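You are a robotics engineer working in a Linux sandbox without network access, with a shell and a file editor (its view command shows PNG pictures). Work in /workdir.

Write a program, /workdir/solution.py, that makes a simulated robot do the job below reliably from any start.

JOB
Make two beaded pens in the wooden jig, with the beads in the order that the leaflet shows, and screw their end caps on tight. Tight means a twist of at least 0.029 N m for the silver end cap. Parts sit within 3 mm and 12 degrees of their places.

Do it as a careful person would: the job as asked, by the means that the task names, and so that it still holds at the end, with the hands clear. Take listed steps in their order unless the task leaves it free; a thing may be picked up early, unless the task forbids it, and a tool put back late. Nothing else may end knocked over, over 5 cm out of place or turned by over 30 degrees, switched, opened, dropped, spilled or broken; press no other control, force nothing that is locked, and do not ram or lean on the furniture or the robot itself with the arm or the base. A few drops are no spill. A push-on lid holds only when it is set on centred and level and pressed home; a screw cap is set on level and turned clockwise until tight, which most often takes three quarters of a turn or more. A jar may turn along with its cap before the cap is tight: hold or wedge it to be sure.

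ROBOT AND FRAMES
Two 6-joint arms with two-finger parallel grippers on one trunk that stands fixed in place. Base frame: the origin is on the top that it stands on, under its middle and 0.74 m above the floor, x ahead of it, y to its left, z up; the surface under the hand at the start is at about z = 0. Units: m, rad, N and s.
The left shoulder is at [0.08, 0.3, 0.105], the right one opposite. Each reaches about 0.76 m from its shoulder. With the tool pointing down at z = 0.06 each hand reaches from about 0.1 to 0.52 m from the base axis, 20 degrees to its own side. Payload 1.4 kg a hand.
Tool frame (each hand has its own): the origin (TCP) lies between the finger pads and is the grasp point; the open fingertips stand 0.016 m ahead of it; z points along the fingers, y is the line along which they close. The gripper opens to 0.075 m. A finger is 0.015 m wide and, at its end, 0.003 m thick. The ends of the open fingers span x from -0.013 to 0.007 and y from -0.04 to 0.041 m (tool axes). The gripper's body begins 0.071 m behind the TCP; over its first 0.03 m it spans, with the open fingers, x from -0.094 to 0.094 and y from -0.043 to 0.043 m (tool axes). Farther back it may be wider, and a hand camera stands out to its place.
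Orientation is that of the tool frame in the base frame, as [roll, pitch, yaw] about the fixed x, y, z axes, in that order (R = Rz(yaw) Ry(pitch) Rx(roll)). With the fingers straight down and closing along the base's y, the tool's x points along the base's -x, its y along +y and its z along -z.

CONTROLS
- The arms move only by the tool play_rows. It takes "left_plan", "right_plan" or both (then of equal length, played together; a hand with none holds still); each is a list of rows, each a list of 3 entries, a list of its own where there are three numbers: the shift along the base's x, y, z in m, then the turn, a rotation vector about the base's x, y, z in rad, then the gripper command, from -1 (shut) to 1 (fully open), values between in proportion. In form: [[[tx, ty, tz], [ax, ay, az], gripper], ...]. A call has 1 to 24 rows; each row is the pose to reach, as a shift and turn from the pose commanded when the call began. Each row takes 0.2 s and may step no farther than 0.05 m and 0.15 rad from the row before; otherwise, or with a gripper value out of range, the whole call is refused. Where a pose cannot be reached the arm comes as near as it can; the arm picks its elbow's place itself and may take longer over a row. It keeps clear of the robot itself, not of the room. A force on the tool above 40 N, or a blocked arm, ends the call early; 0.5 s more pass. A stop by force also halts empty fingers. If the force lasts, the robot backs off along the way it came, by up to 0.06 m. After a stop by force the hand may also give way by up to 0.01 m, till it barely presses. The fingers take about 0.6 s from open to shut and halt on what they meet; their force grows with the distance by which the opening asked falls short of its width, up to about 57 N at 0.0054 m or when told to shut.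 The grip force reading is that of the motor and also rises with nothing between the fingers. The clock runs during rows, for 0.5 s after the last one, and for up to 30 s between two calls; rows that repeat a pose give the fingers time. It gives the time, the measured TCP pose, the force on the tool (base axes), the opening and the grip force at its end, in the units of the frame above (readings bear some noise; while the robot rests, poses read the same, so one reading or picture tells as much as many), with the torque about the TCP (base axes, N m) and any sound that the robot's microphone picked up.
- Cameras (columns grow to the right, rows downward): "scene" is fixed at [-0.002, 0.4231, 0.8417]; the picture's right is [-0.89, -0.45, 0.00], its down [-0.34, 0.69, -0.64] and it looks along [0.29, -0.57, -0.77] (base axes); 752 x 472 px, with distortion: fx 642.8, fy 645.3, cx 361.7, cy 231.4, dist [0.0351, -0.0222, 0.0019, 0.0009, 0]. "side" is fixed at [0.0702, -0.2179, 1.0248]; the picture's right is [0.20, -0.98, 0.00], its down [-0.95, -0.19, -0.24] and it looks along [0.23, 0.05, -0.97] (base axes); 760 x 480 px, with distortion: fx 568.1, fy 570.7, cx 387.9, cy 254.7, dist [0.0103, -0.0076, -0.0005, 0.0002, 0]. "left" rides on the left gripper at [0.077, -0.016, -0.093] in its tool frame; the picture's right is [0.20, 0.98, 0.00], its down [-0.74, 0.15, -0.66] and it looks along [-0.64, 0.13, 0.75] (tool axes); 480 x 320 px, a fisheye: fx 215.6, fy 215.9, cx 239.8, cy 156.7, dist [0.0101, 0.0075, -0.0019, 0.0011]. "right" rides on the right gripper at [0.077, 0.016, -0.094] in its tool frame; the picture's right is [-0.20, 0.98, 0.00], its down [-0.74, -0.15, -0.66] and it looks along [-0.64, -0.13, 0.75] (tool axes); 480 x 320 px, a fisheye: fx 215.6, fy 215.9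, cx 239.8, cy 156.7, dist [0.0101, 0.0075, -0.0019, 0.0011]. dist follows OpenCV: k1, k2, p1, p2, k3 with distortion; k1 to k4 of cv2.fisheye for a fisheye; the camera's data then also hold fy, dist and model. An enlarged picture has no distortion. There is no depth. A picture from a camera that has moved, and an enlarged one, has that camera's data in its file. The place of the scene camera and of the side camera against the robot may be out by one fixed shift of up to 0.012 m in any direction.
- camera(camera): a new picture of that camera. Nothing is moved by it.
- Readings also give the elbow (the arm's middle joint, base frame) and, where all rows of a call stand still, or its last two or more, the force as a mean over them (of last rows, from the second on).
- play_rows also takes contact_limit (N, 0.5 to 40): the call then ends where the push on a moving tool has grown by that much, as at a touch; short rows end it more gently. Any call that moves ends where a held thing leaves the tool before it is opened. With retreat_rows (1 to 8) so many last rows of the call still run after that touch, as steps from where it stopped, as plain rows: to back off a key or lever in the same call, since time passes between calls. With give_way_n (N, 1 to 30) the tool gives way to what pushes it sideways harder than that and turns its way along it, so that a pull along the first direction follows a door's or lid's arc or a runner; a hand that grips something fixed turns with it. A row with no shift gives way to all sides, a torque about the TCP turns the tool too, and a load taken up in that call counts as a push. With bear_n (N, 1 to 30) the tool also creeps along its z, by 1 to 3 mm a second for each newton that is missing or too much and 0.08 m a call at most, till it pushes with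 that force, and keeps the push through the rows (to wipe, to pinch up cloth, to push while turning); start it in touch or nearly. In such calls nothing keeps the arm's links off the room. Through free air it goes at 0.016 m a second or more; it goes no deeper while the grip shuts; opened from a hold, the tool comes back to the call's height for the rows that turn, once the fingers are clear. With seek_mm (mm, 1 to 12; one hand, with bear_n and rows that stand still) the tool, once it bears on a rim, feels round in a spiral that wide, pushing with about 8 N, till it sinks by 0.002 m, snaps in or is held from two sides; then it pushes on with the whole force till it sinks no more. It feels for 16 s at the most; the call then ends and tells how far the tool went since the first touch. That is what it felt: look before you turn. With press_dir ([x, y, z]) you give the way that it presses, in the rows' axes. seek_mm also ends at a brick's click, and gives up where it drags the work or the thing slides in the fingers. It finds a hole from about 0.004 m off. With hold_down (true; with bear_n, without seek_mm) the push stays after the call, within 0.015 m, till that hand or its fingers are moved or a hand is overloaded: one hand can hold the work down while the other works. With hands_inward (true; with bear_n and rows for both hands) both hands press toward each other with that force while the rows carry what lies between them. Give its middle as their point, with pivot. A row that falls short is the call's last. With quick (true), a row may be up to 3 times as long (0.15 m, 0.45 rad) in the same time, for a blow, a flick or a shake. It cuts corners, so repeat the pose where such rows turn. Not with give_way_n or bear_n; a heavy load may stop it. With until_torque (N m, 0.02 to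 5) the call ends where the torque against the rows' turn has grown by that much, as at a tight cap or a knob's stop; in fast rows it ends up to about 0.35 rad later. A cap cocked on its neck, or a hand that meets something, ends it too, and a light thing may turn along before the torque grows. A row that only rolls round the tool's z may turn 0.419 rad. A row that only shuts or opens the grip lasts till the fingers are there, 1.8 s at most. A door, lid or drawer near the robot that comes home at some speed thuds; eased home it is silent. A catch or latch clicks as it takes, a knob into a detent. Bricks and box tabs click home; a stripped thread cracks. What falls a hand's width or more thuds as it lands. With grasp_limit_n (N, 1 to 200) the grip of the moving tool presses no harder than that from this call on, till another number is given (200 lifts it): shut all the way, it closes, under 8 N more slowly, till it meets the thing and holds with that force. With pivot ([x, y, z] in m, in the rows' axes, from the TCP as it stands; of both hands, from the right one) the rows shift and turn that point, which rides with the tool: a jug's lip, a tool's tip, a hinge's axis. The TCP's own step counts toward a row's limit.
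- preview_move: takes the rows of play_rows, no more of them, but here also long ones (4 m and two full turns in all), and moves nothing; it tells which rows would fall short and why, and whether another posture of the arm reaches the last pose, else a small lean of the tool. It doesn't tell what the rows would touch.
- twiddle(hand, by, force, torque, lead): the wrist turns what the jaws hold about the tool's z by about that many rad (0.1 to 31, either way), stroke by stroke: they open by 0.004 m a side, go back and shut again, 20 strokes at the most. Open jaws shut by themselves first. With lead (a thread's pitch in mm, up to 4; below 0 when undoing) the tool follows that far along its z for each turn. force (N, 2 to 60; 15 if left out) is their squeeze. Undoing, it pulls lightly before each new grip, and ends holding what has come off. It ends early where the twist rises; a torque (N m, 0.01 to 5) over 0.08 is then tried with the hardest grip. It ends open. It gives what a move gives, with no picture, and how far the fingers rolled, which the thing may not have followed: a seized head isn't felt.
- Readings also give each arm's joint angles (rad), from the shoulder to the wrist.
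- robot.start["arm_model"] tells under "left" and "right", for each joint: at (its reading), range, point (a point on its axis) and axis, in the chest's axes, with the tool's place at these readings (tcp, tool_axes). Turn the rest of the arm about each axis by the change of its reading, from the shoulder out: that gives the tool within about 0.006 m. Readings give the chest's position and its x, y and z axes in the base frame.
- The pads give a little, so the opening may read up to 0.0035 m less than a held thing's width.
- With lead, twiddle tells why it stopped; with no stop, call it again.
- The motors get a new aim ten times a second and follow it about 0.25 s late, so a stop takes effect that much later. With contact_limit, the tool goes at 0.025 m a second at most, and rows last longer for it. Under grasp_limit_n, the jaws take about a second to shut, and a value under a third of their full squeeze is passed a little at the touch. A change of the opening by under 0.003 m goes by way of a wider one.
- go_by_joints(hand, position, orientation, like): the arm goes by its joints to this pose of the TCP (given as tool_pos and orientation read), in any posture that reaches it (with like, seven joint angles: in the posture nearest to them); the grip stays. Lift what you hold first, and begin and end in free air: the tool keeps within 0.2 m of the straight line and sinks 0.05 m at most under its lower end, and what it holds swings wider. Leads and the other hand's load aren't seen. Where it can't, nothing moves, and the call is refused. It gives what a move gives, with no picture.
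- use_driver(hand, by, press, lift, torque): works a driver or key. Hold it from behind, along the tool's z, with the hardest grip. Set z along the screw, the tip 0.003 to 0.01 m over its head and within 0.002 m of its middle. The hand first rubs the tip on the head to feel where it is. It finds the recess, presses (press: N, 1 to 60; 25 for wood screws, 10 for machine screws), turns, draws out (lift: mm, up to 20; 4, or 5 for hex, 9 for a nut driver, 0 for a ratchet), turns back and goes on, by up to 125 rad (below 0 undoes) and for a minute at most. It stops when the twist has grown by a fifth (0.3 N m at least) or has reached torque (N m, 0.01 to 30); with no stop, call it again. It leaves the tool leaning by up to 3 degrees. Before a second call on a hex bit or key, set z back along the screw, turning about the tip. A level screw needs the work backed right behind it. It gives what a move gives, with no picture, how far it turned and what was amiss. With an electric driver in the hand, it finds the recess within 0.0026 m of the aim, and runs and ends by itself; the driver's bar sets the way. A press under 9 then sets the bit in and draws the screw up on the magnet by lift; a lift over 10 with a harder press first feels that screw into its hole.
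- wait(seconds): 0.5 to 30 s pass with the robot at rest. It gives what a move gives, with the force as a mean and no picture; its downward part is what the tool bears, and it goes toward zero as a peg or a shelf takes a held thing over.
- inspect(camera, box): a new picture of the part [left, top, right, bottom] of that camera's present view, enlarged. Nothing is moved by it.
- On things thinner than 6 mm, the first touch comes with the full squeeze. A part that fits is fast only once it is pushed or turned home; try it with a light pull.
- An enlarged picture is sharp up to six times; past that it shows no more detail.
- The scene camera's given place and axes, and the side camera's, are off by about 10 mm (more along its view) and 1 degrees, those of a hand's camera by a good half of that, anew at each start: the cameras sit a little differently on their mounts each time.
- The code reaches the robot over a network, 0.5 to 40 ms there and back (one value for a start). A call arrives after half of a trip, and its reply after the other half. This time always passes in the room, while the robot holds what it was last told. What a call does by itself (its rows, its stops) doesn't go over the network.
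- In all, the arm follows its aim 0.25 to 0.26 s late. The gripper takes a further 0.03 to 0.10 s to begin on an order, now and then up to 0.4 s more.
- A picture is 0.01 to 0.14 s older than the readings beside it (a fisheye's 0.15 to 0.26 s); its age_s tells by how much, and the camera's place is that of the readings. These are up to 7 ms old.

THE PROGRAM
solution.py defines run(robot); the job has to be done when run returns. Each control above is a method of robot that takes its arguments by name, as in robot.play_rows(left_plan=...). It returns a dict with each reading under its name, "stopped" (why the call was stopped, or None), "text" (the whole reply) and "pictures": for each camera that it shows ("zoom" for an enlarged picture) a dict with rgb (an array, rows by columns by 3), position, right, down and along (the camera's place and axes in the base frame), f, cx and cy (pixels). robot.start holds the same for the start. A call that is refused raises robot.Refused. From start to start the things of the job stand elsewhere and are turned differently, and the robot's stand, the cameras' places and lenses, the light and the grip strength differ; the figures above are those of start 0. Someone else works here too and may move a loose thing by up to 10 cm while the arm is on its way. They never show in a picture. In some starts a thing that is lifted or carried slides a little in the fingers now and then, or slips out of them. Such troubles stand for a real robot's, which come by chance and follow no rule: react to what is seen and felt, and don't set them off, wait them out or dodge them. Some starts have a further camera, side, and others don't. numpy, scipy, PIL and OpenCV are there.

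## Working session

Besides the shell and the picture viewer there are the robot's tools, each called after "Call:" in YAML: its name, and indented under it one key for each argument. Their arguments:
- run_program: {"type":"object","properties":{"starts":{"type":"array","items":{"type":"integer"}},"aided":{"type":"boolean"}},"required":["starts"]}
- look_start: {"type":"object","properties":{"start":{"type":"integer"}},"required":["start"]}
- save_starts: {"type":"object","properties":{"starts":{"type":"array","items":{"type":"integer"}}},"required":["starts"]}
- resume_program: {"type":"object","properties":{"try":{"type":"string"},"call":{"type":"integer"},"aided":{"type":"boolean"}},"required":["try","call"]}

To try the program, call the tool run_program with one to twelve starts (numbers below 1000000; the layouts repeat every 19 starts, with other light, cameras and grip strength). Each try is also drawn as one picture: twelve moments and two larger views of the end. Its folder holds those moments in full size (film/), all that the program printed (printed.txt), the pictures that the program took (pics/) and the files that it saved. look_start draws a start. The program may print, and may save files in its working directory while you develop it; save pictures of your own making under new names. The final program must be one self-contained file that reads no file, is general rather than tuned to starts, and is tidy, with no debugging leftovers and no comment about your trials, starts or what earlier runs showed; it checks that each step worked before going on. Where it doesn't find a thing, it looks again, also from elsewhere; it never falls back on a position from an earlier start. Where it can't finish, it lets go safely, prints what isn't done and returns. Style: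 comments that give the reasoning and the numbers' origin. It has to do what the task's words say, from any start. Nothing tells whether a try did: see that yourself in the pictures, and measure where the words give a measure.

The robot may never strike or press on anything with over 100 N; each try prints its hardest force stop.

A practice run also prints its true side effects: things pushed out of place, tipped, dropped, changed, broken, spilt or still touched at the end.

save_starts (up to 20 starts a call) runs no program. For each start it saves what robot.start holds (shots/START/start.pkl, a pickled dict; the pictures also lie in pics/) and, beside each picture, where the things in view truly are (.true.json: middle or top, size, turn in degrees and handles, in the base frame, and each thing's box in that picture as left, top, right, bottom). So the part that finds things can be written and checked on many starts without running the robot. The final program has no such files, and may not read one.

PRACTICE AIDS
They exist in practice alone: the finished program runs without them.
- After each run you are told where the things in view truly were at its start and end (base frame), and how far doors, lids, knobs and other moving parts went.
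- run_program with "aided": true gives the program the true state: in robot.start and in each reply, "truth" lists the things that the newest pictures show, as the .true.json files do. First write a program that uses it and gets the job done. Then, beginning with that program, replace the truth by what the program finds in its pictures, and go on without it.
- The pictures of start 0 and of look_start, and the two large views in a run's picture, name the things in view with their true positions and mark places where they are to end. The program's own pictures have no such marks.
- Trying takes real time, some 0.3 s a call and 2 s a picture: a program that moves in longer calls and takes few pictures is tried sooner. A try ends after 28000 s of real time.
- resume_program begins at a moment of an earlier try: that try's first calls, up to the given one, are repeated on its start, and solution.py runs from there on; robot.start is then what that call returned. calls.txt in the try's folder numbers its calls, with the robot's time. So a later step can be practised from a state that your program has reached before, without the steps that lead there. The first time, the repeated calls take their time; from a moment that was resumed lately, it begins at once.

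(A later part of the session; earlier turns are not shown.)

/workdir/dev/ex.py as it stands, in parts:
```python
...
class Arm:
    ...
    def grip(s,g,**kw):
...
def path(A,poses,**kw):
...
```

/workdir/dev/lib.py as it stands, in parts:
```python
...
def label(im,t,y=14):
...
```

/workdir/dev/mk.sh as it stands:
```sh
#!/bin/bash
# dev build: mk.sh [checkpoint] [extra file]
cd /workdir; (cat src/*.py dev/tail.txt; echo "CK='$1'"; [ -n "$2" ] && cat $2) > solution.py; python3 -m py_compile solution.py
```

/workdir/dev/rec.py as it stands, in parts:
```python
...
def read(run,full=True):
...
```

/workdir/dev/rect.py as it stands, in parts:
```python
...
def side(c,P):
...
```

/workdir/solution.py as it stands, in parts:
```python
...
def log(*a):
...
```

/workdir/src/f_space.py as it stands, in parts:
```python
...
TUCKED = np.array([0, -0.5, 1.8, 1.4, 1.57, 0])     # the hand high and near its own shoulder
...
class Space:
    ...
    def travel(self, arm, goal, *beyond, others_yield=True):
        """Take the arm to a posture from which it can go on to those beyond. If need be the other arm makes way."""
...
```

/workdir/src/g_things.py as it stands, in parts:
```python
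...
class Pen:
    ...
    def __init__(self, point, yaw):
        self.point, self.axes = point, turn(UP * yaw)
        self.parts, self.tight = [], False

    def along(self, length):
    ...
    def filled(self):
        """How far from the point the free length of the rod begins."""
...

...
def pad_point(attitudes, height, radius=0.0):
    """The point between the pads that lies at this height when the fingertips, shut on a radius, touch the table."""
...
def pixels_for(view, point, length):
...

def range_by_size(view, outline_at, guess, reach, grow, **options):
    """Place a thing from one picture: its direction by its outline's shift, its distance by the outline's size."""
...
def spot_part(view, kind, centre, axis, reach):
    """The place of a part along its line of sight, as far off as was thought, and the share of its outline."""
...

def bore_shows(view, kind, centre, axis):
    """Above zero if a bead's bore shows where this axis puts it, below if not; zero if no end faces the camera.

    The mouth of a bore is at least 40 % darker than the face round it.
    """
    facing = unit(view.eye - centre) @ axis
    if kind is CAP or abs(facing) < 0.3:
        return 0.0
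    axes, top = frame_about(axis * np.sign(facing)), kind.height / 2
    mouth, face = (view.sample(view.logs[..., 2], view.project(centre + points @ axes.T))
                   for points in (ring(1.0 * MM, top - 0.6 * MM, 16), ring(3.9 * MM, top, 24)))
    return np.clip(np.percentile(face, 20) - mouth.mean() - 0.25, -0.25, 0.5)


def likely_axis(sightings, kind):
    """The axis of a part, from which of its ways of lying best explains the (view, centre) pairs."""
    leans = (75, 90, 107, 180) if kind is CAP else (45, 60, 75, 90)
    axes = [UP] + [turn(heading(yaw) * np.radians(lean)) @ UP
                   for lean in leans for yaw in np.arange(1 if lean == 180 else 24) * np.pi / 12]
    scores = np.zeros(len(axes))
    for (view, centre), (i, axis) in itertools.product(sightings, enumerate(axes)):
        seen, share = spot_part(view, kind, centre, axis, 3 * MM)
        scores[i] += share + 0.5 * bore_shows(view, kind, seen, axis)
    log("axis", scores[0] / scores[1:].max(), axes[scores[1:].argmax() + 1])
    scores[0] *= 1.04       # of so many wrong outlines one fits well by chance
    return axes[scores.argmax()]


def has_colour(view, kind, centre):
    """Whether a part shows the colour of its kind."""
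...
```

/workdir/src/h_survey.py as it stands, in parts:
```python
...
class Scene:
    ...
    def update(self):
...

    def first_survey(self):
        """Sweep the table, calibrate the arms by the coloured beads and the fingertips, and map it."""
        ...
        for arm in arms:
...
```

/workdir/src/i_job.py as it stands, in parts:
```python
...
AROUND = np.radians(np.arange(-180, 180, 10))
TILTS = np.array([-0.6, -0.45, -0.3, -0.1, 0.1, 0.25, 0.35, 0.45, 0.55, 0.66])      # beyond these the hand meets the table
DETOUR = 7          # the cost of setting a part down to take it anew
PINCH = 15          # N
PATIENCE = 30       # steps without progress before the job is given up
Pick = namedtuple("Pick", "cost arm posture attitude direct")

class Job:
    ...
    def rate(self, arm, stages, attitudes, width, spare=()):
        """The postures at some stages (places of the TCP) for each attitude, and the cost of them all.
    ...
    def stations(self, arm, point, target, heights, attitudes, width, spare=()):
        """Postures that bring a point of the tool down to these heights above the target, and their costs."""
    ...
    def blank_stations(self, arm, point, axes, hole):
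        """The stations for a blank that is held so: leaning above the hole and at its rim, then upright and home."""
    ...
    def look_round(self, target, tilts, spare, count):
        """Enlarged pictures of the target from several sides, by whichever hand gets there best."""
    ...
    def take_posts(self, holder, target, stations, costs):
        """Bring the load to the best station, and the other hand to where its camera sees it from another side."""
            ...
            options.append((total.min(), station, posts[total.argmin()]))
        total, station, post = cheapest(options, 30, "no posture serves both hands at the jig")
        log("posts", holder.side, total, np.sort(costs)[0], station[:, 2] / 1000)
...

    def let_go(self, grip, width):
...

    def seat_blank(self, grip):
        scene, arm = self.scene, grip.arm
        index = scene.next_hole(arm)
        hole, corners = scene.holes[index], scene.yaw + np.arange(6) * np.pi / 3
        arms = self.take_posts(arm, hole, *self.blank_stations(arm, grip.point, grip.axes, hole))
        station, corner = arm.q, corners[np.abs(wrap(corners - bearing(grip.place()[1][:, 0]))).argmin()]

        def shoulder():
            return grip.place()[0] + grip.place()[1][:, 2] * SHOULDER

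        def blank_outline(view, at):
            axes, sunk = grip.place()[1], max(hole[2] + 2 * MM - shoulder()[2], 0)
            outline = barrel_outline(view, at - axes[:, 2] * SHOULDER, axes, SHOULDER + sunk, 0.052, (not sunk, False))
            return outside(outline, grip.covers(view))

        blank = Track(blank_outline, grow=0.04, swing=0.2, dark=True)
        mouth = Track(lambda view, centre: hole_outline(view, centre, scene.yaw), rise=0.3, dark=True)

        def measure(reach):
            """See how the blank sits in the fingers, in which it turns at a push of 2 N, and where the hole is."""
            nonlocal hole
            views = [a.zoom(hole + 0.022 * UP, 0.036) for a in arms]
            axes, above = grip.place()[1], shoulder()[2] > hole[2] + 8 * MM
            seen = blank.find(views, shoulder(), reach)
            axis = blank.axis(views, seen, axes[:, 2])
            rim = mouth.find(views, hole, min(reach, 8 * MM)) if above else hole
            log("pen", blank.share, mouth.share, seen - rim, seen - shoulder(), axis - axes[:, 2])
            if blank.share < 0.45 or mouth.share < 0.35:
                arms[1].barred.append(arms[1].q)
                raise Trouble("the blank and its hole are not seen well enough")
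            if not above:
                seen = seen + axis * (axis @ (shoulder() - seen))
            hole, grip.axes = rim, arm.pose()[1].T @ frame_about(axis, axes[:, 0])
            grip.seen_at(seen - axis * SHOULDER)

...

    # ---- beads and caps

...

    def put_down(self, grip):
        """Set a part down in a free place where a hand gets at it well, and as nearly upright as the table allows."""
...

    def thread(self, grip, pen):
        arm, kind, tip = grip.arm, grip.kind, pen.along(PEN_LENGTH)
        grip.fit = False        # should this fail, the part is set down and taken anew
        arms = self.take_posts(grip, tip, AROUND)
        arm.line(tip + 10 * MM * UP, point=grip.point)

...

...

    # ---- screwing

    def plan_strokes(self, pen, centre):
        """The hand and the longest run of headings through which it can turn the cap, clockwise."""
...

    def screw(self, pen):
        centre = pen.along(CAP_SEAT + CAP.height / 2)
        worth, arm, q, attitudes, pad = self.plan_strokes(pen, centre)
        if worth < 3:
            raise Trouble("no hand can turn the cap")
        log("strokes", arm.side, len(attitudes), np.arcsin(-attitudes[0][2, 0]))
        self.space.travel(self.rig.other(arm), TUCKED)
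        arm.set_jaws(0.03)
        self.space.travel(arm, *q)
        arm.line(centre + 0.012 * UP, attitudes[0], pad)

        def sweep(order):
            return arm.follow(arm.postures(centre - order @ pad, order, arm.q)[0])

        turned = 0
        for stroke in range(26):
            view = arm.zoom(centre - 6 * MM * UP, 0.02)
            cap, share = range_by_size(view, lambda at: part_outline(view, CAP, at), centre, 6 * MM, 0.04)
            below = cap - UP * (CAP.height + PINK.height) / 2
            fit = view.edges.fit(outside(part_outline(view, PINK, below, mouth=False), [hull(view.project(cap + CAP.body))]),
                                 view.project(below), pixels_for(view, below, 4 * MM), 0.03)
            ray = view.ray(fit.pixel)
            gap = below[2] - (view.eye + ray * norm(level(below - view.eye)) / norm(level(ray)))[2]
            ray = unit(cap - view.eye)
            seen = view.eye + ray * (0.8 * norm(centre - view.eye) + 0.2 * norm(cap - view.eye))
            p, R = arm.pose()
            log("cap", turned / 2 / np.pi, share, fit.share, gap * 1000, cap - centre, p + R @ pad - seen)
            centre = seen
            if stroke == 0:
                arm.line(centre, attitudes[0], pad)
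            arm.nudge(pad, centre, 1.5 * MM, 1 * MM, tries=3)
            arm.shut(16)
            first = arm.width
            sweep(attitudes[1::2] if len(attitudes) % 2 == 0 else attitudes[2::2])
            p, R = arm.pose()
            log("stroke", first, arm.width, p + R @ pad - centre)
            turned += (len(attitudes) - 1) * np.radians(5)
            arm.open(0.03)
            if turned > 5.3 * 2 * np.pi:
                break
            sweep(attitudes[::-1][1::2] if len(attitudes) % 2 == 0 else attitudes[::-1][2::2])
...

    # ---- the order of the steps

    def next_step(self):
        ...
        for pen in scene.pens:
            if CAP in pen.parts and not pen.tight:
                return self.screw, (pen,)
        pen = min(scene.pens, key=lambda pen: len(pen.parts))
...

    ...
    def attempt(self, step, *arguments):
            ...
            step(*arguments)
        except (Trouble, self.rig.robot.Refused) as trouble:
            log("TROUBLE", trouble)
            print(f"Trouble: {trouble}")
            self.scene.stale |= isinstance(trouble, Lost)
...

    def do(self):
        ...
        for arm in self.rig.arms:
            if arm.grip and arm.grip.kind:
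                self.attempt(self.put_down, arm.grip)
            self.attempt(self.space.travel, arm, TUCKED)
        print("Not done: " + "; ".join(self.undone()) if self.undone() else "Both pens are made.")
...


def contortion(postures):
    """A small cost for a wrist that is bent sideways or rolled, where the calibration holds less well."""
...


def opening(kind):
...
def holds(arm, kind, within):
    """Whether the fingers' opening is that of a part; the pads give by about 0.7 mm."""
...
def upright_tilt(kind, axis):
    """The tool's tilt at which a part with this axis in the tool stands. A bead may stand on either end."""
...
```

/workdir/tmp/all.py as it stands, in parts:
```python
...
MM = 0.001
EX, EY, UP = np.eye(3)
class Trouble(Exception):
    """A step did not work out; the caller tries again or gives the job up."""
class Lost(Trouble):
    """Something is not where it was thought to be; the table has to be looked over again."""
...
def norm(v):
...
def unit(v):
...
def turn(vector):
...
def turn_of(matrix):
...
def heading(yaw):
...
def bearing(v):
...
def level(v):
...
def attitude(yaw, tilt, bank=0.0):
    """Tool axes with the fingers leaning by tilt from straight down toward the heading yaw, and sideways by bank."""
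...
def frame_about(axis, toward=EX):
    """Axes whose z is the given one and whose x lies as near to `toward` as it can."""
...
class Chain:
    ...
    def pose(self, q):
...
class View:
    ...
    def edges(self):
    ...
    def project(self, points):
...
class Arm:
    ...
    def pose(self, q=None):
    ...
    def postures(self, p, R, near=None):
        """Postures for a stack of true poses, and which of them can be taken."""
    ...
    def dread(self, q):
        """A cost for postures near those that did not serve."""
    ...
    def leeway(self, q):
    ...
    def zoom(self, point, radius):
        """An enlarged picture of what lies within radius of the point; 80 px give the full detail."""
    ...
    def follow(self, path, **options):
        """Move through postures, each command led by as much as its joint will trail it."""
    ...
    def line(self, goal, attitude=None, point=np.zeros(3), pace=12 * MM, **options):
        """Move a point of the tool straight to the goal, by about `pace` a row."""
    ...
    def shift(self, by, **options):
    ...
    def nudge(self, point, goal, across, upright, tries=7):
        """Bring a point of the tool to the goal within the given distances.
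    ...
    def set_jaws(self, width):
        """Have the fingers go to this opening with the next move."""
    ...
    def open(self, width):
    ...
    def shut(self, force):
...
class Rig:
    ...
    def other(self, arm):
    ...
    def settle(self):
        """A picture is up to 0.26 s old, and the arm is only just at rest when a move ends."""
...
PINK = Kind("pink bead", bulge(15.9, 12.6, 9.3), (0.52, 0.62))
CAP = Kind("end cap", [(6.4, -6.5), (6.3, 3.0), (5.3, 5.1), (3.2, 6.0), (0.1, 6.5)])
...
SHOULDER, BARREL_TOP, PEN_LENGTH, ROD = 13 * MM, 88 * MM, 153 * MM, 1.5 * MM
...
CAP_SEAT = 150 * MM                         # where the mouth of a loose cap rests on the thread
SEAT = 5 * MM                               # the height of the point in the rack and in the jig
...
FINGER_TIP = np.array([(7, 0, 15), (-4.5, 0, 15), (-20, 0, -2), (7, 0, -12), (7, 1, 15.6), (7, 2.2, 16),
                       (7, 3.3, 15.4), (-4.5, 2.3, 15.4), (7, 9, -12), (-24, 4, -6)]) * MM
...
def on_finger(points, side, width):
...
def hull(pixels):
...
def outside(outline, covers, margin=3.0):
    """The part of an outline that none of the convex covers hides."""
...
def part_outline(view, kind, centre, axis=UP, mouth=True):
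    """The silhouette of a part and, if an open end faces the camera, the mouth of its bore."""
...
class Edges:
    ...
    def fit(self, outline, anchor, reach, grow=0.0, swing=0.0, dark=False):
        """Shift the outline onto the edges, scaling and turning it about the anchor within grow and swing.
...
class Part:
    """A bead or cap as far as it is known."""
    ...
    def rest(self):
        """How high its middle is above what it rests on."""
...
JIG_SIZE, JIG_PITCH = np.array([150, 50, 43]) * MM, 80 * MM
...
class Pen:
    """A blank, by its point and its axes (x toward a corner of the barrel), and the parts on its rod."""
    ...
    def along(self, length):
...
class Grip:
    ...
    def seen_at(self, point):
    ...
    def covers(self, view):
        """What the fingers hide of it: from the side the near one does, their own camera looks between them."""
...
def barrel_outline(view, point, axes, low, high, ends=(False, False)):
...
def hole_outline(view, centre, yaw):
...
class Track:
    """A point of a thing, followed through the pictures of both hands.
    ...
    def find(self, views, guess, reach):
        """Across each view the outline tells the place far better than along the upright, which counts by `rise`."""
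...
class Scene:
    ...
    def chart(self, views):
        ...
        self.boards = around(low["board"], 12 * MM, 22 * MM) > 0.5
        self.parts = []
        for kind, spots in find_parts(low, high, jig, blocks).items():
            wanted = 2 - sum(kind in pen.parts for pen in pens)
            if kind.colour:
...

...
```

```bash
cd /workdir && python3 - <<'E'
p='src/i_job.py'; s=open(p).read()
a=s.index('    def seat_blank('); b=s.index('    # ---- beads and caps')
s=s[:a]+'''    def seat_blank(self, grip):
        scene, arm = self.scene, grip.arm
        index = scene.next_hole(arm)
        arms = self.take_posts(arm, scene.holes[index], *self.blank_stations(arm, grip.point, grip.axes, scene.holes[index]))
        station, seating = arm.q, Seating(arms, grip, scene.holes[index], scene.yaw)
        try:
            seating.work_in()
        except Trouble:
            arm.barred.append(station)
            arm.shift((seating.hole[2] + 0.04 - seating.shoulder()[2]) * UP, pace=4 * MM)
            raise
        pen = Pen(seating.hole - (JIG_SIZE[2] - SEAT) * UP, bearing(seating.axes[:, 0]))
        top = Track(lambda view, at: barrel_outline(view, at - UP * BARREL_TOP, pen.axes, 0.045, BARREL_TOP, (False, True)),
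                    grow=0.04, swing=0.06, dark=True)
        for _ in range(3):
            place, R = arm.pose()
            self.let_go(grip, 0.036)
            arm.shift(-0.06 * R[:, 2])
            found = top.find([a.zoom(pen.along(0.065), 0.036) for a in arms], pen.along(BARREL_TOP), 0.018)
            proud = found[2] - pen.along(BARREL_TOP)[2]
            log("seated", top.share, found - pen.along(BARREL_TOP))
            if max(fit.share for fit in top.fits) < 0.5:
                raise Lost("the blank did not stay in the jig")
            if top.share < 0.5 or proud < 3 * MM:
                break
            arm.line(place + proud * UP, R)
            arm.shut(40)
            arm.line(place - 2 * MM * UP, R, pace=3 * MM)
        if top.share > 0.5:
            pen.axes = frame_about(found - pen.point, pen.axes[:, 0])
        scene.pens[index] = pen
        scene.update()

'''+s[b:]
s=s.replace('''        arms = self.take_posts(grip, tip, AROUND)
''','''        attitudes = turn(np.outer(AROUND, UP)) @ grip.axes.T
        arms = self.take_posts(arm, tip, *self.stations(arm, grip.point, tip, (25 * MM, 3 * MM), attitudes, grip.width + 0.01, [pen]))
''')
s=s.replace('''def contortion(postures):''','''def cheapest(options, limit, trouble):
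    """Of some tuples that begin with a cost, the cheapest."""
    best = min(options, key=lambda option: option[0], default=[np.inf])
    if best[0] > limit:
        raise trouble
    return best


def contortion(postures):''')
s=s.replace('''cheapest(options, 30, "no posture serves both hands at the jig")''','''cheapest(options, 30, Trouble("no posture serves both hands at the jig"))''')
s=s.replace('''PINCH = 15          # N
''','''PINCH = 15          # N
HELD_AT = 66 * MM   # a blank is held so far from its point: the fingers then clear the rack and the jig
''')
open(p,'w').write(s)

open('src/h_y_fit.py','w').write('''

# ---------------------------------------------------------------- fitting things together

LEAN = 0.15


class Seating:
    """Puts a blank into a hole of the jig. `arms` are the one that holds it and the one that watches.

    Its shoulder has only 0.4 mm of play, which is less than the arm can hit, and it would just stand on the rim.
    So it leans away from the hand, and its lowest corner is hooked into the hole while the cone bears on
    the near side. Pushed ahead, that corner runs into the hole's own, which centres the blank.
    """

    # Paths of the shoulder in mm ahead, to the left and up. Pressing down bends the soft wrist
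    # ahead by 0.8 mm for each mm, which they allow for.
    HOOK = [(0, 0, 9), (0, 0, 5), (-3, 0, 2), (-4, 0, -1), (-5, 0, -2)]
    PUSH = [(-3, 0, -4), (0, 0, -4), (1, 0, -4)]
    WIGGLE = [(1, 3, -4), (1, 6, -4), (1, 6, -4), (1, 0, -4), (1, -6, -4), (1, -6, -4), (1, 0, -4)]

    def __init__(self, arms, grip, hole, yaw):
        self.arms, self.arm, self.grip, self.hole = arms, grip.arm, grip, hole
        ahead = yaw + np.round((bearing(grip.place()[1][:, 0]) - yaw) / (np.pi / 3)) * np.pi / 3
        self.axes = turn(UP * ahead)
        self.blank = Track(self.outline, grow=0.04, swing=0.2, dark=True)
        self.mouth = Track(lambda view, centre: hole_outline(view, centre, yaw), rise=0.3, dark=True)

    def shoulder(self):
        point, axes = self.grip.place()
        return point + axes[:, 2] * SHOULDER

    def outline(self, view, shoulder):
        axes, sunk = self.grip.place()[1], max(self.hole[2] + 2 * MM - self.shoulder()[2], 0)
        outline = barrel_outline(view, shoulder - axes[:, 2] * SHOULDER, axes, SHOULDER + sunk, 0.052, (not sunk, False))
        return outside(outline, self.grip.covers(view))

    def measure(self, reach):
        """See how the blank sits in the fingers, in which it turns at a push of 2 N, and where the hole is."""
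        views = [arm.zoom(self.hole + 0.022 * UP, 0.036) for arm in self.arms]
        axes, above = self.grip.place()[1], self.shoulder()[2] > self.hole[2] + 8 * MM
        seen = self.blank.find(views, self.shoulder(), reach)
        axis = self.blank.axis(views, seen, axes[:, 2])
        rim = self.mouth.find(views, self.hole, min(reach, 8 * MM)) if above else self.hole
        log("pen", self.blank.share, self.mouth.share, seen - rim, seen - self.shoulder(), axis - axes[:, 2])
        if self.blank.share < 0.45 or self.mouth.share < 0.35:
            self.arms[1].barred.append(self.arms[1].q)
            raise Trouble("the blank and its hole are not seen well enough")
        if not above:
            seen = seen + axis * (axis @ (self.shoulder() - seen))
        self.hole, self.grip.axes = rim, self.arm.pose()[1].T @ frame_about(axis, axes[:, 0])
        self.grip.seen_at(seen - axis * SHOULDER)

    def move(self, path, lean, pace=4 * MM):
        """Take the shoulder to a place or along a path. Returns how high it then is (mm)."""
        point = self.grip.point + self.grip.axes[:, 2] * SHOULDER
        R, places = self.axes @ turn(EY * lean) @ self.grip.axes.T, self.hole + np.array(path) @ self.axes.T * MM
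        if places.ndim == 1:
            self.arm.line(places, R, point, pace)
        else:
            self.arm.follow(self.arm.postures(places - R @ point, [R] * len(path), self.arm.q)[0])
        self.arm.rig.settle()
        log("move", (self.shoulder() - self.hole) @ self.axes) if np.min(path) < 0 else None
        return (self.shoulder() - self.hole)[2] / MM

    def hook_in(self):
        """Whether the shoulder has gone into the hole; leaning, it jams 2 to 4 mm deep."""
        self.move((0, 0, 17), LEAN)
        if self.move(self.HOOK, LEAN) > 3:
            return False
        return self.move(self.PUSH, LEAN) < -2 or self.move(self.WIGGLE, LEAN) < -1.5

    def push_home(self):
        if self.move((-3, 0, -8), 0, 3 * MM) > -2.7:
            return False
        self.measure(6 * MM)
        if norm(level(self.shoulder() - self.hole)) > 3 * MM:
            return False
        self.move((0, 0, -8), 0)
        return self.move((0, 0, (SEAT + SHOULDER - JIG_SIZE[2]) / MM), 0, 3 * MM) < -15

    def work_in(self):
        self.move((0, 0, 28), LEAN, 6 * MM)
        self.measure(14 * MM)
        for _ in range(5):
            self.move((0, 0, 17), LEAN)
            self.measure(6 * MM)
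            if self.hook_in() and self.push_home():
                return
            self.arm.shift((self.hole[2] + 17 * MM - self.shoulder()[2]) * UP, pace=4 * MM)
        raise Trouble("the blank does not go into the jig")
''')
p='src/h_survey.py'; s=open(p).read()
s=s.replace('''    def first_survey(self):''','''    def next_hole(self, arm):
        """The free hole that is farthest from an arm, so that it need not reach past the first pen later."""
        return max((index for index in (0, 1) if not self.pens[index]), key=lambda i: norm(self.holes[i] - arm.chain.base))

    def first_survey(self):''')
open(p,'w').write(s)
E
ls src; grep -n "SEAT\b" src/*.py | head -20
```

```text
a_geom.py
b_arm.py
c_shape.py
d_calib.py
e_scene.py
f_space.py
g_things.py
h_survey.py
h_y_fit.py
i_job.py
src/c_shape.py:41:CAP_SEAT = 150 * MM                         # where the mouth of a loose cap rests on the thread
src/c_shape.py:42:SEAT = 5 * MM                               # the height of the point in the rack and in the jig
src/h_survey.py:126:        self.blanks = [Pen(np.r_[spot, SEAT], self.rack.yaw) for spot in pair or [spot for _, spot in barrels[:1]]]
src/h_y_fit.py:80:        return self.move((0, 0, (SEAT + SHOULDER - JIG_SIZE[2]) / MM), 0, 3 * MM) < -15
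src/i_job.py:50:        heights = 40 * MM, 0, SEAT + SHOULDER - JIG_SIZE[2]
src/i_job.py:133:        foot = RACK_SIZE[2] - SEAT
src/i_job.py:168:        pen = Pen(seating.hole - (JIG_SIZE[2] - SEAT) * UP, bearing(seating.axes[:, 0]))
src/i_job.py:403:        centre = pen.along(min(pen.filled(), CAP_SEAT) + kind.height / 2)
src/i_job.py:429:        centre = pen.along(CAP_SEAT + CAP.height / 2)
```

```bash
cd /workdir && grep -n -B12 -A8 " put " runs/045_start140/log.txt | cut -c1-170 | head -60; grep -h " cap " runs/045_start1{35,43}/log.txt | awk '{printf "%s:%s ", $4, $7} /cap 0 /{print ""}'
```

```text
25-127/133s f21 width 0.0172
26-128/134s f21 STEP thread
27-136/140s f23 rod 0.734 0.819 [1.9 -0.1 8.4] [2.8 -0.2 17.9] [375.9 -77.5 158.1] [-0.7 -0.4 -1.8] [-0.8 -0.5 -1.9]
28-140/142s f25 rod 0.68 0.775 [-0.6 -0.6 2.7] [2.9 -0.2 17.6] [376.0 -77.7 158.2] [-0.7 -0.5 -1.8] [-0.4 -0.3 -1.1]
29-144/144s f27 dip [0.3 -0.1 -5.8] 0.659 [0.4 -0.0 -6.0] [-1.2 -0.3 0.9]
30-148/147s f28 on 0.836 [0.1 -0.6 1.7] True
31-148/147s f28 STEP fetch_part purple bead
32-148/147s f28 pick [680.8 82.2 7.4] [0.0 0.0 1000.0] left 11 -0.00429 0.72 False
33-153/156s f29 seen 0.748 0.5 True [5.0 -1.9 3.8]
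34-156/159s f29 down [1.3 -1.2 3.7]
35-157/161s f29 width 0.0168
36-158/163s f29 STEP put_down
37:158/163s f29 put [259.5 75.8 0.0] 2.62 0.735 0.0752
38-163/172s f29 STEP fetch_part purple bead
39-163/172s f29 pick [261.7 74.1 7.4] [0.0 0.0 1000.0] left 0.72 -0.873 0.55 True
40-168/176s f30 seen 0.702 0.5 True [-2.2 0.5 1.2]
41-170/178s f30 down [-0.0 0.1 0.5]
42-171/180s f30 width 0.0167
43-172/181s f30 STEP thread
44-182/191s f32 rod 0.717 0.868 [2.3 0.6 3.6] [7.9 -0.4 15.7] [374.6 2.7 159.3] [0.1 -0.1 0.3] [0.1 -0.1 0.2]
45-187/194s f34 rod 0.724 0.84 [-0.5 0.4 3.5] [8.0 -0.4 15.4] [374.6 2.9 159.0] [0.1 -0.1 0.2] [-0.0 0.0 -0.1]
--
99-372/355s f79 STEP fetch_part pink bead
100-372/355s f79 pick [225.8 -42.3 6.3] [0.0 0.0 1000.0] left 0.734 -1.4 0.55 True
101-377/360s f80 seen 0.747 -0.25 True [-0.1 0.3 3.0]
102-380/363s f81 seen 0.764 -0.25 True [0.3 -0.5 3.6]
103-396/381s f84 axis 0.74 [433.0 750.0 500.0]
104-396/381s f84 examined [433.0 750.0 500.0] 0.946 0.704 0.861
105-396/381s f84 STEP fetch_part pink bead
106-396/381s f84 pick [225.9 -43.6 7.9] [433.0 750.0 500.0] left 8.32 -2.09 0.66 False
107-403/391s f85 seen 0.815 0.329 True [2.0 0.8 0.4]
108-405/394s f85 down [1.1 -1.7 4.4]
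109-406/395s f85 width 0.0145
110-407/397s f85 STEP put_down
111:407/397s f85 put [129.4 49.3 0.0] 1.61 -0.373 0
112-412/405s f85 STEP fetch_part pink bead
113-412/405s f85 pick [130.4 47.6 6.3] [0.0 0.0 1000.0] right 0.73 1.57 0.55 True
114-419/413s f86 seen 0.0785 -0.25 False [7.2 -3.6 -5.3]
115-422/416s f87 seen 0.0833 -0.25 False [6.5 4.2 -1.9]
116-428/423s f88 axis nan [0.0 -707.1 707.1]
117-428/423s f88 examined [0.0 0.0 1000.0]
118-428/423s f88 TROUBLE the pink bead is not where it was seen
119-428/423s f88 STEP survey_again
0:2.66 
0.306:2.45 0.611:2.39 0.917:2.24 1.22:2.02 1.53:1.85 1.83:1.72 2.14:1.4 2.44:1.26 2.75:1.05 3.06:1.16 3.36:1.01 3.67:0.814 3.97:0.836 4.28:0.871 4.58:0.731 4.89:0.73 5.19:0.753 0:2.95 
0.306:2.47 0.611:2.35 0.917:2.24 1.22:2.14 1.53:1.99 1.83:1.76 2.14:0.703 2.44:1.5 2.75:1.38 3.06:1.3 3.36:1.2 3.67:1.04 3.97:0.895 4.28:-0.0126 4.58:0.79 4.89:0.81 5.19:0.85 0:3.07 
0.306:2.76 0.611:2.55 0.917:2.4 1.22:2.29 1.53:2.11 1.83:1.76 2.14:1.68 2.44:1.6 2.75:1.3 3.06:1.24 3.36:1.19 3.67:1.01 3.97:0.843 4.28:1.14 4.58:1.14 4.89:1.05 5.19:1.1 0:1.91 
0.306:1.75 0.611:1.69 0.917:1.57 1.22:1.45 1.53:1.13 1.83:0.9 2.14:0.776 2.44:0.684 2.75:0.667 3.06:0.499 3.36:0.267 3.67:0.0808 3.97:0.212 4.28:0.149 4.58:0.197 4.89:0.164 5.19:0.19 
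```

```bash
cd /workdir && python3 - <<'E'
p='src/i_job.py'; s=open(p).read()
a=s.index('    def screw(self'); b=s.index('    # ---- the order of the steps')
s=s[:a]+'''    def screw(self, pen):
        """Turn the cap, stroke by stroke, till it has sunk by its thread's length and the fingers slip on it.

        The thread is four turns of 0.5 mm. Pinched with 16 N the cap slips at 0.07 N m: over twice the twist
        that is asked for, and too little to wrench the pen round in the jig.
        """
        centre = pen.along(CAP_SEAT + CAP.height / 2)
        _, arm, q, attitudes, pad = cheapest(self.strokes(pen, centre), -3, Trouble("no hand can turn the cap"))
        log("strokes", arm.side, len(attitudes), np.arcsin(-attitudes[0][2, 0]))
        self.space.travel(self.rig.other(arm), TUCKED)
        arm.set_jaws(0.03)
        self.space.travel(arm, *q)
        arm.line(centre + 0.012 * UP, attitudes[0], pad)

        def sweep(order):
            arm.follow(arm.postures(centre - order @ pad, order, arm.q)[0][::-2][::-1])

        turns, misses, gaps, before = 0, 0, [], pen.sunk
        while not pen.tight and turns < 8 and misses < 3:
            view = arm.zoom(centre - 6 * MM * UP, 0.02)
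            cap, share = range_by_size(view, lambda at: part_outline(view, CAP, at), centre, 6 * MM, 0.04)
            if share > 0.35:
                gaps.append((turns, gap_under(view, cap)))
                # One picture tells the cap's direction well, but its distance only roughly.
                centre = view.eye + unit(cap - view.eye) * (0.8 * norm(centre - view.eye) + 0.2 * norm(cap - view.eye))
            log("cap", turns, share, gaps[-1][1] * 1000 if gaps else 0, cap - centre, pen.sunk * 1000)
            if not turns:
                arm.line(centre, attitudes[0], pad)
            arm.nudge(pad, centre, 1.5 * MM, 1 * MM, tries=3)
            arm.shut(16)
            if holds(arm, CAP, 1.8 * MM):
                sweep(attitudes)
            log("stroke", arm.width)
            if holds(arm, CAP, 1.8 * MM):
                turns, misses = turns + (len(attitudes) - 1) * STROKE_STEP / (2 * np.pi), 0
            else:
                misses += 1
            arm.open(0.03)
            # It counts as tight if it had already sunk most of the way a turn and a half ago.
            earlier = [gap for then, gap in gaps if 0.9 < turns - then < 2.2]
            if len(gaps) > 3 and earlier:
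                pen.sunk = before + np.median([gap + PITCH * then for then, gap in gaps[:3]]) - np.median(earlier)
            pen.tight = turns > 5 and pen.sunk > 1.3 * MM
            if not pen.tight and norm(turn_of(arm.pose()[1] @ attitudes[0].T)) > 0.2:
                sweep(attitudes[::-1])
        arm.shift(0.025 * UP)
        if not pen.tight:
            arm.barred.append(q[0])
            pen.tries += 1
            if not self.sits_on(pen, CAP, CAP_SEAT):
                pen.parts.remove(CAP)
                pen.sunk = pen.tries = 0
                raise Lost("the cap has come off")
            raise Trouble("the cap is not seen to sink")

'''+s[b:]
a=s.index('    def plan_strokes('); b=s.index('    def screw(self')
s=s[:a]+'''    def strokes(self, pen, centre):
        """The runs of headings through which a hand can turn the cap, clockwise; the longer, the cheaper."""
        options, yaws = [], np.arange(np.pi, -np.pi, -STROKE_STEP)
        for arm, tilt in itertools.product(self.rig.arms, (0.35, 0.45, 0.55, 0.65, 0.75)):
            attitudes = np.array([attitude(yaw, tilt) for yaw in yaws])
            pad = pad_point(attitudes[0], CAP.height / 2 - 1 * MM)
            q, cost = self.rate(arm, [centre + rise * UP - attitudes @ pad for rise in (0.025, 0)], attitudes, 0.03, [pen])
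            runs, count = ndimage.label((cost % 8 < 1.2) & (cost < 30) & (arm.leeway(q).min(1) > 0.07))
            for run in range(1, count + 1):
                index = np.flatnonzero(runs == run)
                index = index[max(0, (len(index) - 23) // 2):][:23]
                options.append((5 * tilt - len(index) + arm.dread(q[index[0], 0]), arm, q[index[0]], attitudes[index], pad))
        return options

'''+s[b:]
s=s.replace('''            runs, count = ndimage.label((cost % 8 < 1.2) & (cost < 30) & (arm.leeway(q).min(1) > 0.07))
''','''            runs, count = ndimage.label((cost - arm.dread(q[:, 0]) < 1.2) & (arm.leeway(q).min(1) > 0.07))
''')
a=s.index('        centre = pen.along(min(pen.filled(), CAP_SEAT) + kind.height / 2)'); b=s.index('    # ---- screwing')
s=s[:a]+'''        if not self.sits_on(pen, kind, min(pen.filled(), CAP_SEAT), arms[1]):
            raise Lost(f"the {kind.name} did not stay on the rod")
        pen.parts.append(kind)
        self.scene.update()

    def sits_on(self, pen, kind, length, *watchers):
        """Whether a part is seen on a pen, so far from its point."""
        centre = pen.along(length + kind.height / 2)
        views = (arm.zoom(centre, 0.028) for arm in watchers)
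        for view in itertools.chain(views, self.look_round(centre, (0.45, 0.7), [pen], 2)):
            seen, share = spot_part(view, kind, centre, UP, 7 * MM)
            log("on", share, seen - centre, has_colour(view, kind, seen))
            if share > 0.4 and has_colour(view, kind, seen):
                return True
        return False

'''+s[b:]
s=s.replace('''PATIENCE = 30 ''','''PITCH = 0.5 * MM    # of the cap's thread
STROKE_STEP = np.radians(5)
PATIENCE = 30 ''')
s=s.replace("if CAP in pen.parts and not pen.tight:\n                return self.screw","if CAP in pen.parts and not pen.tight and pen.tries < 3:\n                return self.screw")

a=s.index('    def put_down(self'); b=s.index('    def thread(self')
s=s[:a]+'''    def free_spots(self, arm, point, height, attitudes, room):
        """Free places on the table, and the postures that set a point of the tool down there in these attitudes.

        Returns their costs, postures, attitudes, places, and the directions from the nearest arm's base.
        They lie well within reach, even if a thing is then moved by a hand's width.
        """
        ways = np.array([heading(yaw) * reach for reach in (0.27, 0.31, 0.35, 0.39) for yaw in np.linspace(-1.0, 0.3, 8)])
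        ways = np.r_[ways, ways * [1, -1, 1]]
        spots = np.repeat([other.chain.base for other in self.rig.arms], len(ways) // 2, 0) + ways
        free = np.flatnonzero(self.space.gaps(spots + room * UP) > room - 1 * MM)
        which, how = np.repeat(free, len(attitudes)), np.tile(np.arange(len(attitudes)), len(free))
        places = spots[which] + height * UP - attitudes[how] @ point
        q, cost = self.rate(arm, [places + 0.05 * UP, places + 3 * MM * UP], attitudes[how], arm.width + 14 * MM)
        return cost + contortion(q) + norm(spots[which] - arm.pose()[0]), q, attitudes[how], spots[which], unit(ways[which])

    def put_down(self, grip):
        """Set a part down in a free place where a hand gets at it well, and as nearly upright as the table allows."""
        arm, kind = grip.arm, grip.kind
        axis = grip.axes[:, 2]
        bank = np.arctan(axis[1] / (axis[2] - 1e-9))
        upright, middle = upright_tilt(kind, turn(EX * bank) @ axis), grip.point + axis * kind.height / 2
        tips = np.concatenate([on_finger(FINGER_TIP, side, grip.width) for side in (-1, 1)])
        options = []
        for tilt in {np.clip(upright, low, TILTS[-1]) for low in (-0.6, -0.3)}:
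            attitudes, lean = np.array([attitude(yaw, tilt, bank) for yaw in AROUND[::2]]), abs(upright - tilt)
            lowest = max(Part(kind, middle, axis=attitudes[0] @ axis).rest(), ((middle - tips) @ attitudes[0, 2]).max())
            cost, q, R, spots, outward = self.free_spots(arm, middle, lowest, attitudes, 0.06)
            # If it falls back on its side, the end that belongs on top is to face an arm.
            cost += 8 * lean + 2 * (lean > 0.4) * (unit(level(R @ axis)) * outward).sum(1)
            options += zip(cost, q, R, spots + lowest * UP, [lean] * len(cost))
        cost, q, R, spot, lean = cheapest(options, 45, Trouble(f"there is no place to put the {kind.name} down"))
        log("put", spot, cost, upright, lean)
        self.space.travel(arm, *q)
        arm.line(spot - 1 * MM * UP, R, middle, pace=8 * MM)
        p, R = arm.pose()
        part = Part(kind, level(p + R @ middle), axis=UP if lean < 0.7 else unit(level(R @ axis)))
        part.centre[2] = part.rest()
        self.let_go(grip, opening(kind))
        arm.shift(0.05 * UP)
        self.scene.parts.insert(0, part)
        self.scene.update()

    def lay_down(self, grip):
        """Lay a blank on the table, as nearly flat as the hand can turn it."""
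        arm, attitudes = grip.arm, np.array([attitude(yaw, TILTS[0]) for yaw in AROUND[::2]])
        height = max(-attitudes[0, 2] @ grip.point + 3 * MM, 0.016)
        options = zip(*self.free_spots(arm, np.zeros(3), height, attitudes, 0.1))
        _, q, R, spot, _ = cheapest(options, 45, Trouble("there is no place to lay the blank down"))
        self.space.travel(arm, *q)
        arm.line(spot + height * UP, R, pace=8 * MM)
        self.let_go(grip, 0.03)
        arm.shift(0.05 * UP)

'''+s[b:]
s=s.replace('''            if arm.grip and arm.grip.kind:
                self.attempt(self.put_down, arm.grip)
''','''            if arm.grip:
                self.attempt(self.put_down if arm.grip.kind else self.lay_down, arm.grip)
''')
s=s.replace('''        except (Trouble, self.rig.robot.Refused) as trouble:
            log("TROUBLE", trouble)
''','''        except (Trouble, self.rig.robot.Refused, ValueError, IndexError, cv2.error) as trouble:
            # The last three come of pictures that show nothing to fit.
            log("TROUBLE", trouble, "" if isinstance(trouble, Trouble) else traceback.format_exc()[-700:])
''')
open(p,'w').write(s)

p='src/g_things.py'; s=open(p).read()
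s=s.replace('''        self.parts, self.tight = [], False
''','''        self.parts = []
        self.sunk, self.tries, self.tight = 0.0, 0, False       # how the screwing of its cap has gone
''')
s=s.replace('''def bore_shows(''','''def gap_under(view, cap):
    """How high a cap is above the pink bead; off by up to 1 mm, but alike in pictures from one place."""
    below = cap - UP * (CAP.height + PINK.height) / 2
    outline = outside(part_outline(view, PINK, below, mouth=False), [hull(view.project(cap + CAP.body))])
    ray = view.ray(view.edges.fit(outline, view.project(below), pixels_for(view, below, 4 * MM), 0.03).pixel)
    return below[2] - (view.eye + ray * norm(level(below - view.eye)) / norm(level(ray)))[2]


def bore_shows(''')
s=s.replace('''    log("axis", scores[0] / scores[1:].max(), axes[scores[1:].argmax() + 1])''','''    log("axis", scores[0] / (scores[1:].max() + 1e-9), axes[scores[1:].argmax() + 1])''')
open(p,'w').write(s)
E
dev/mk.sh
```

```text
(no output)
```

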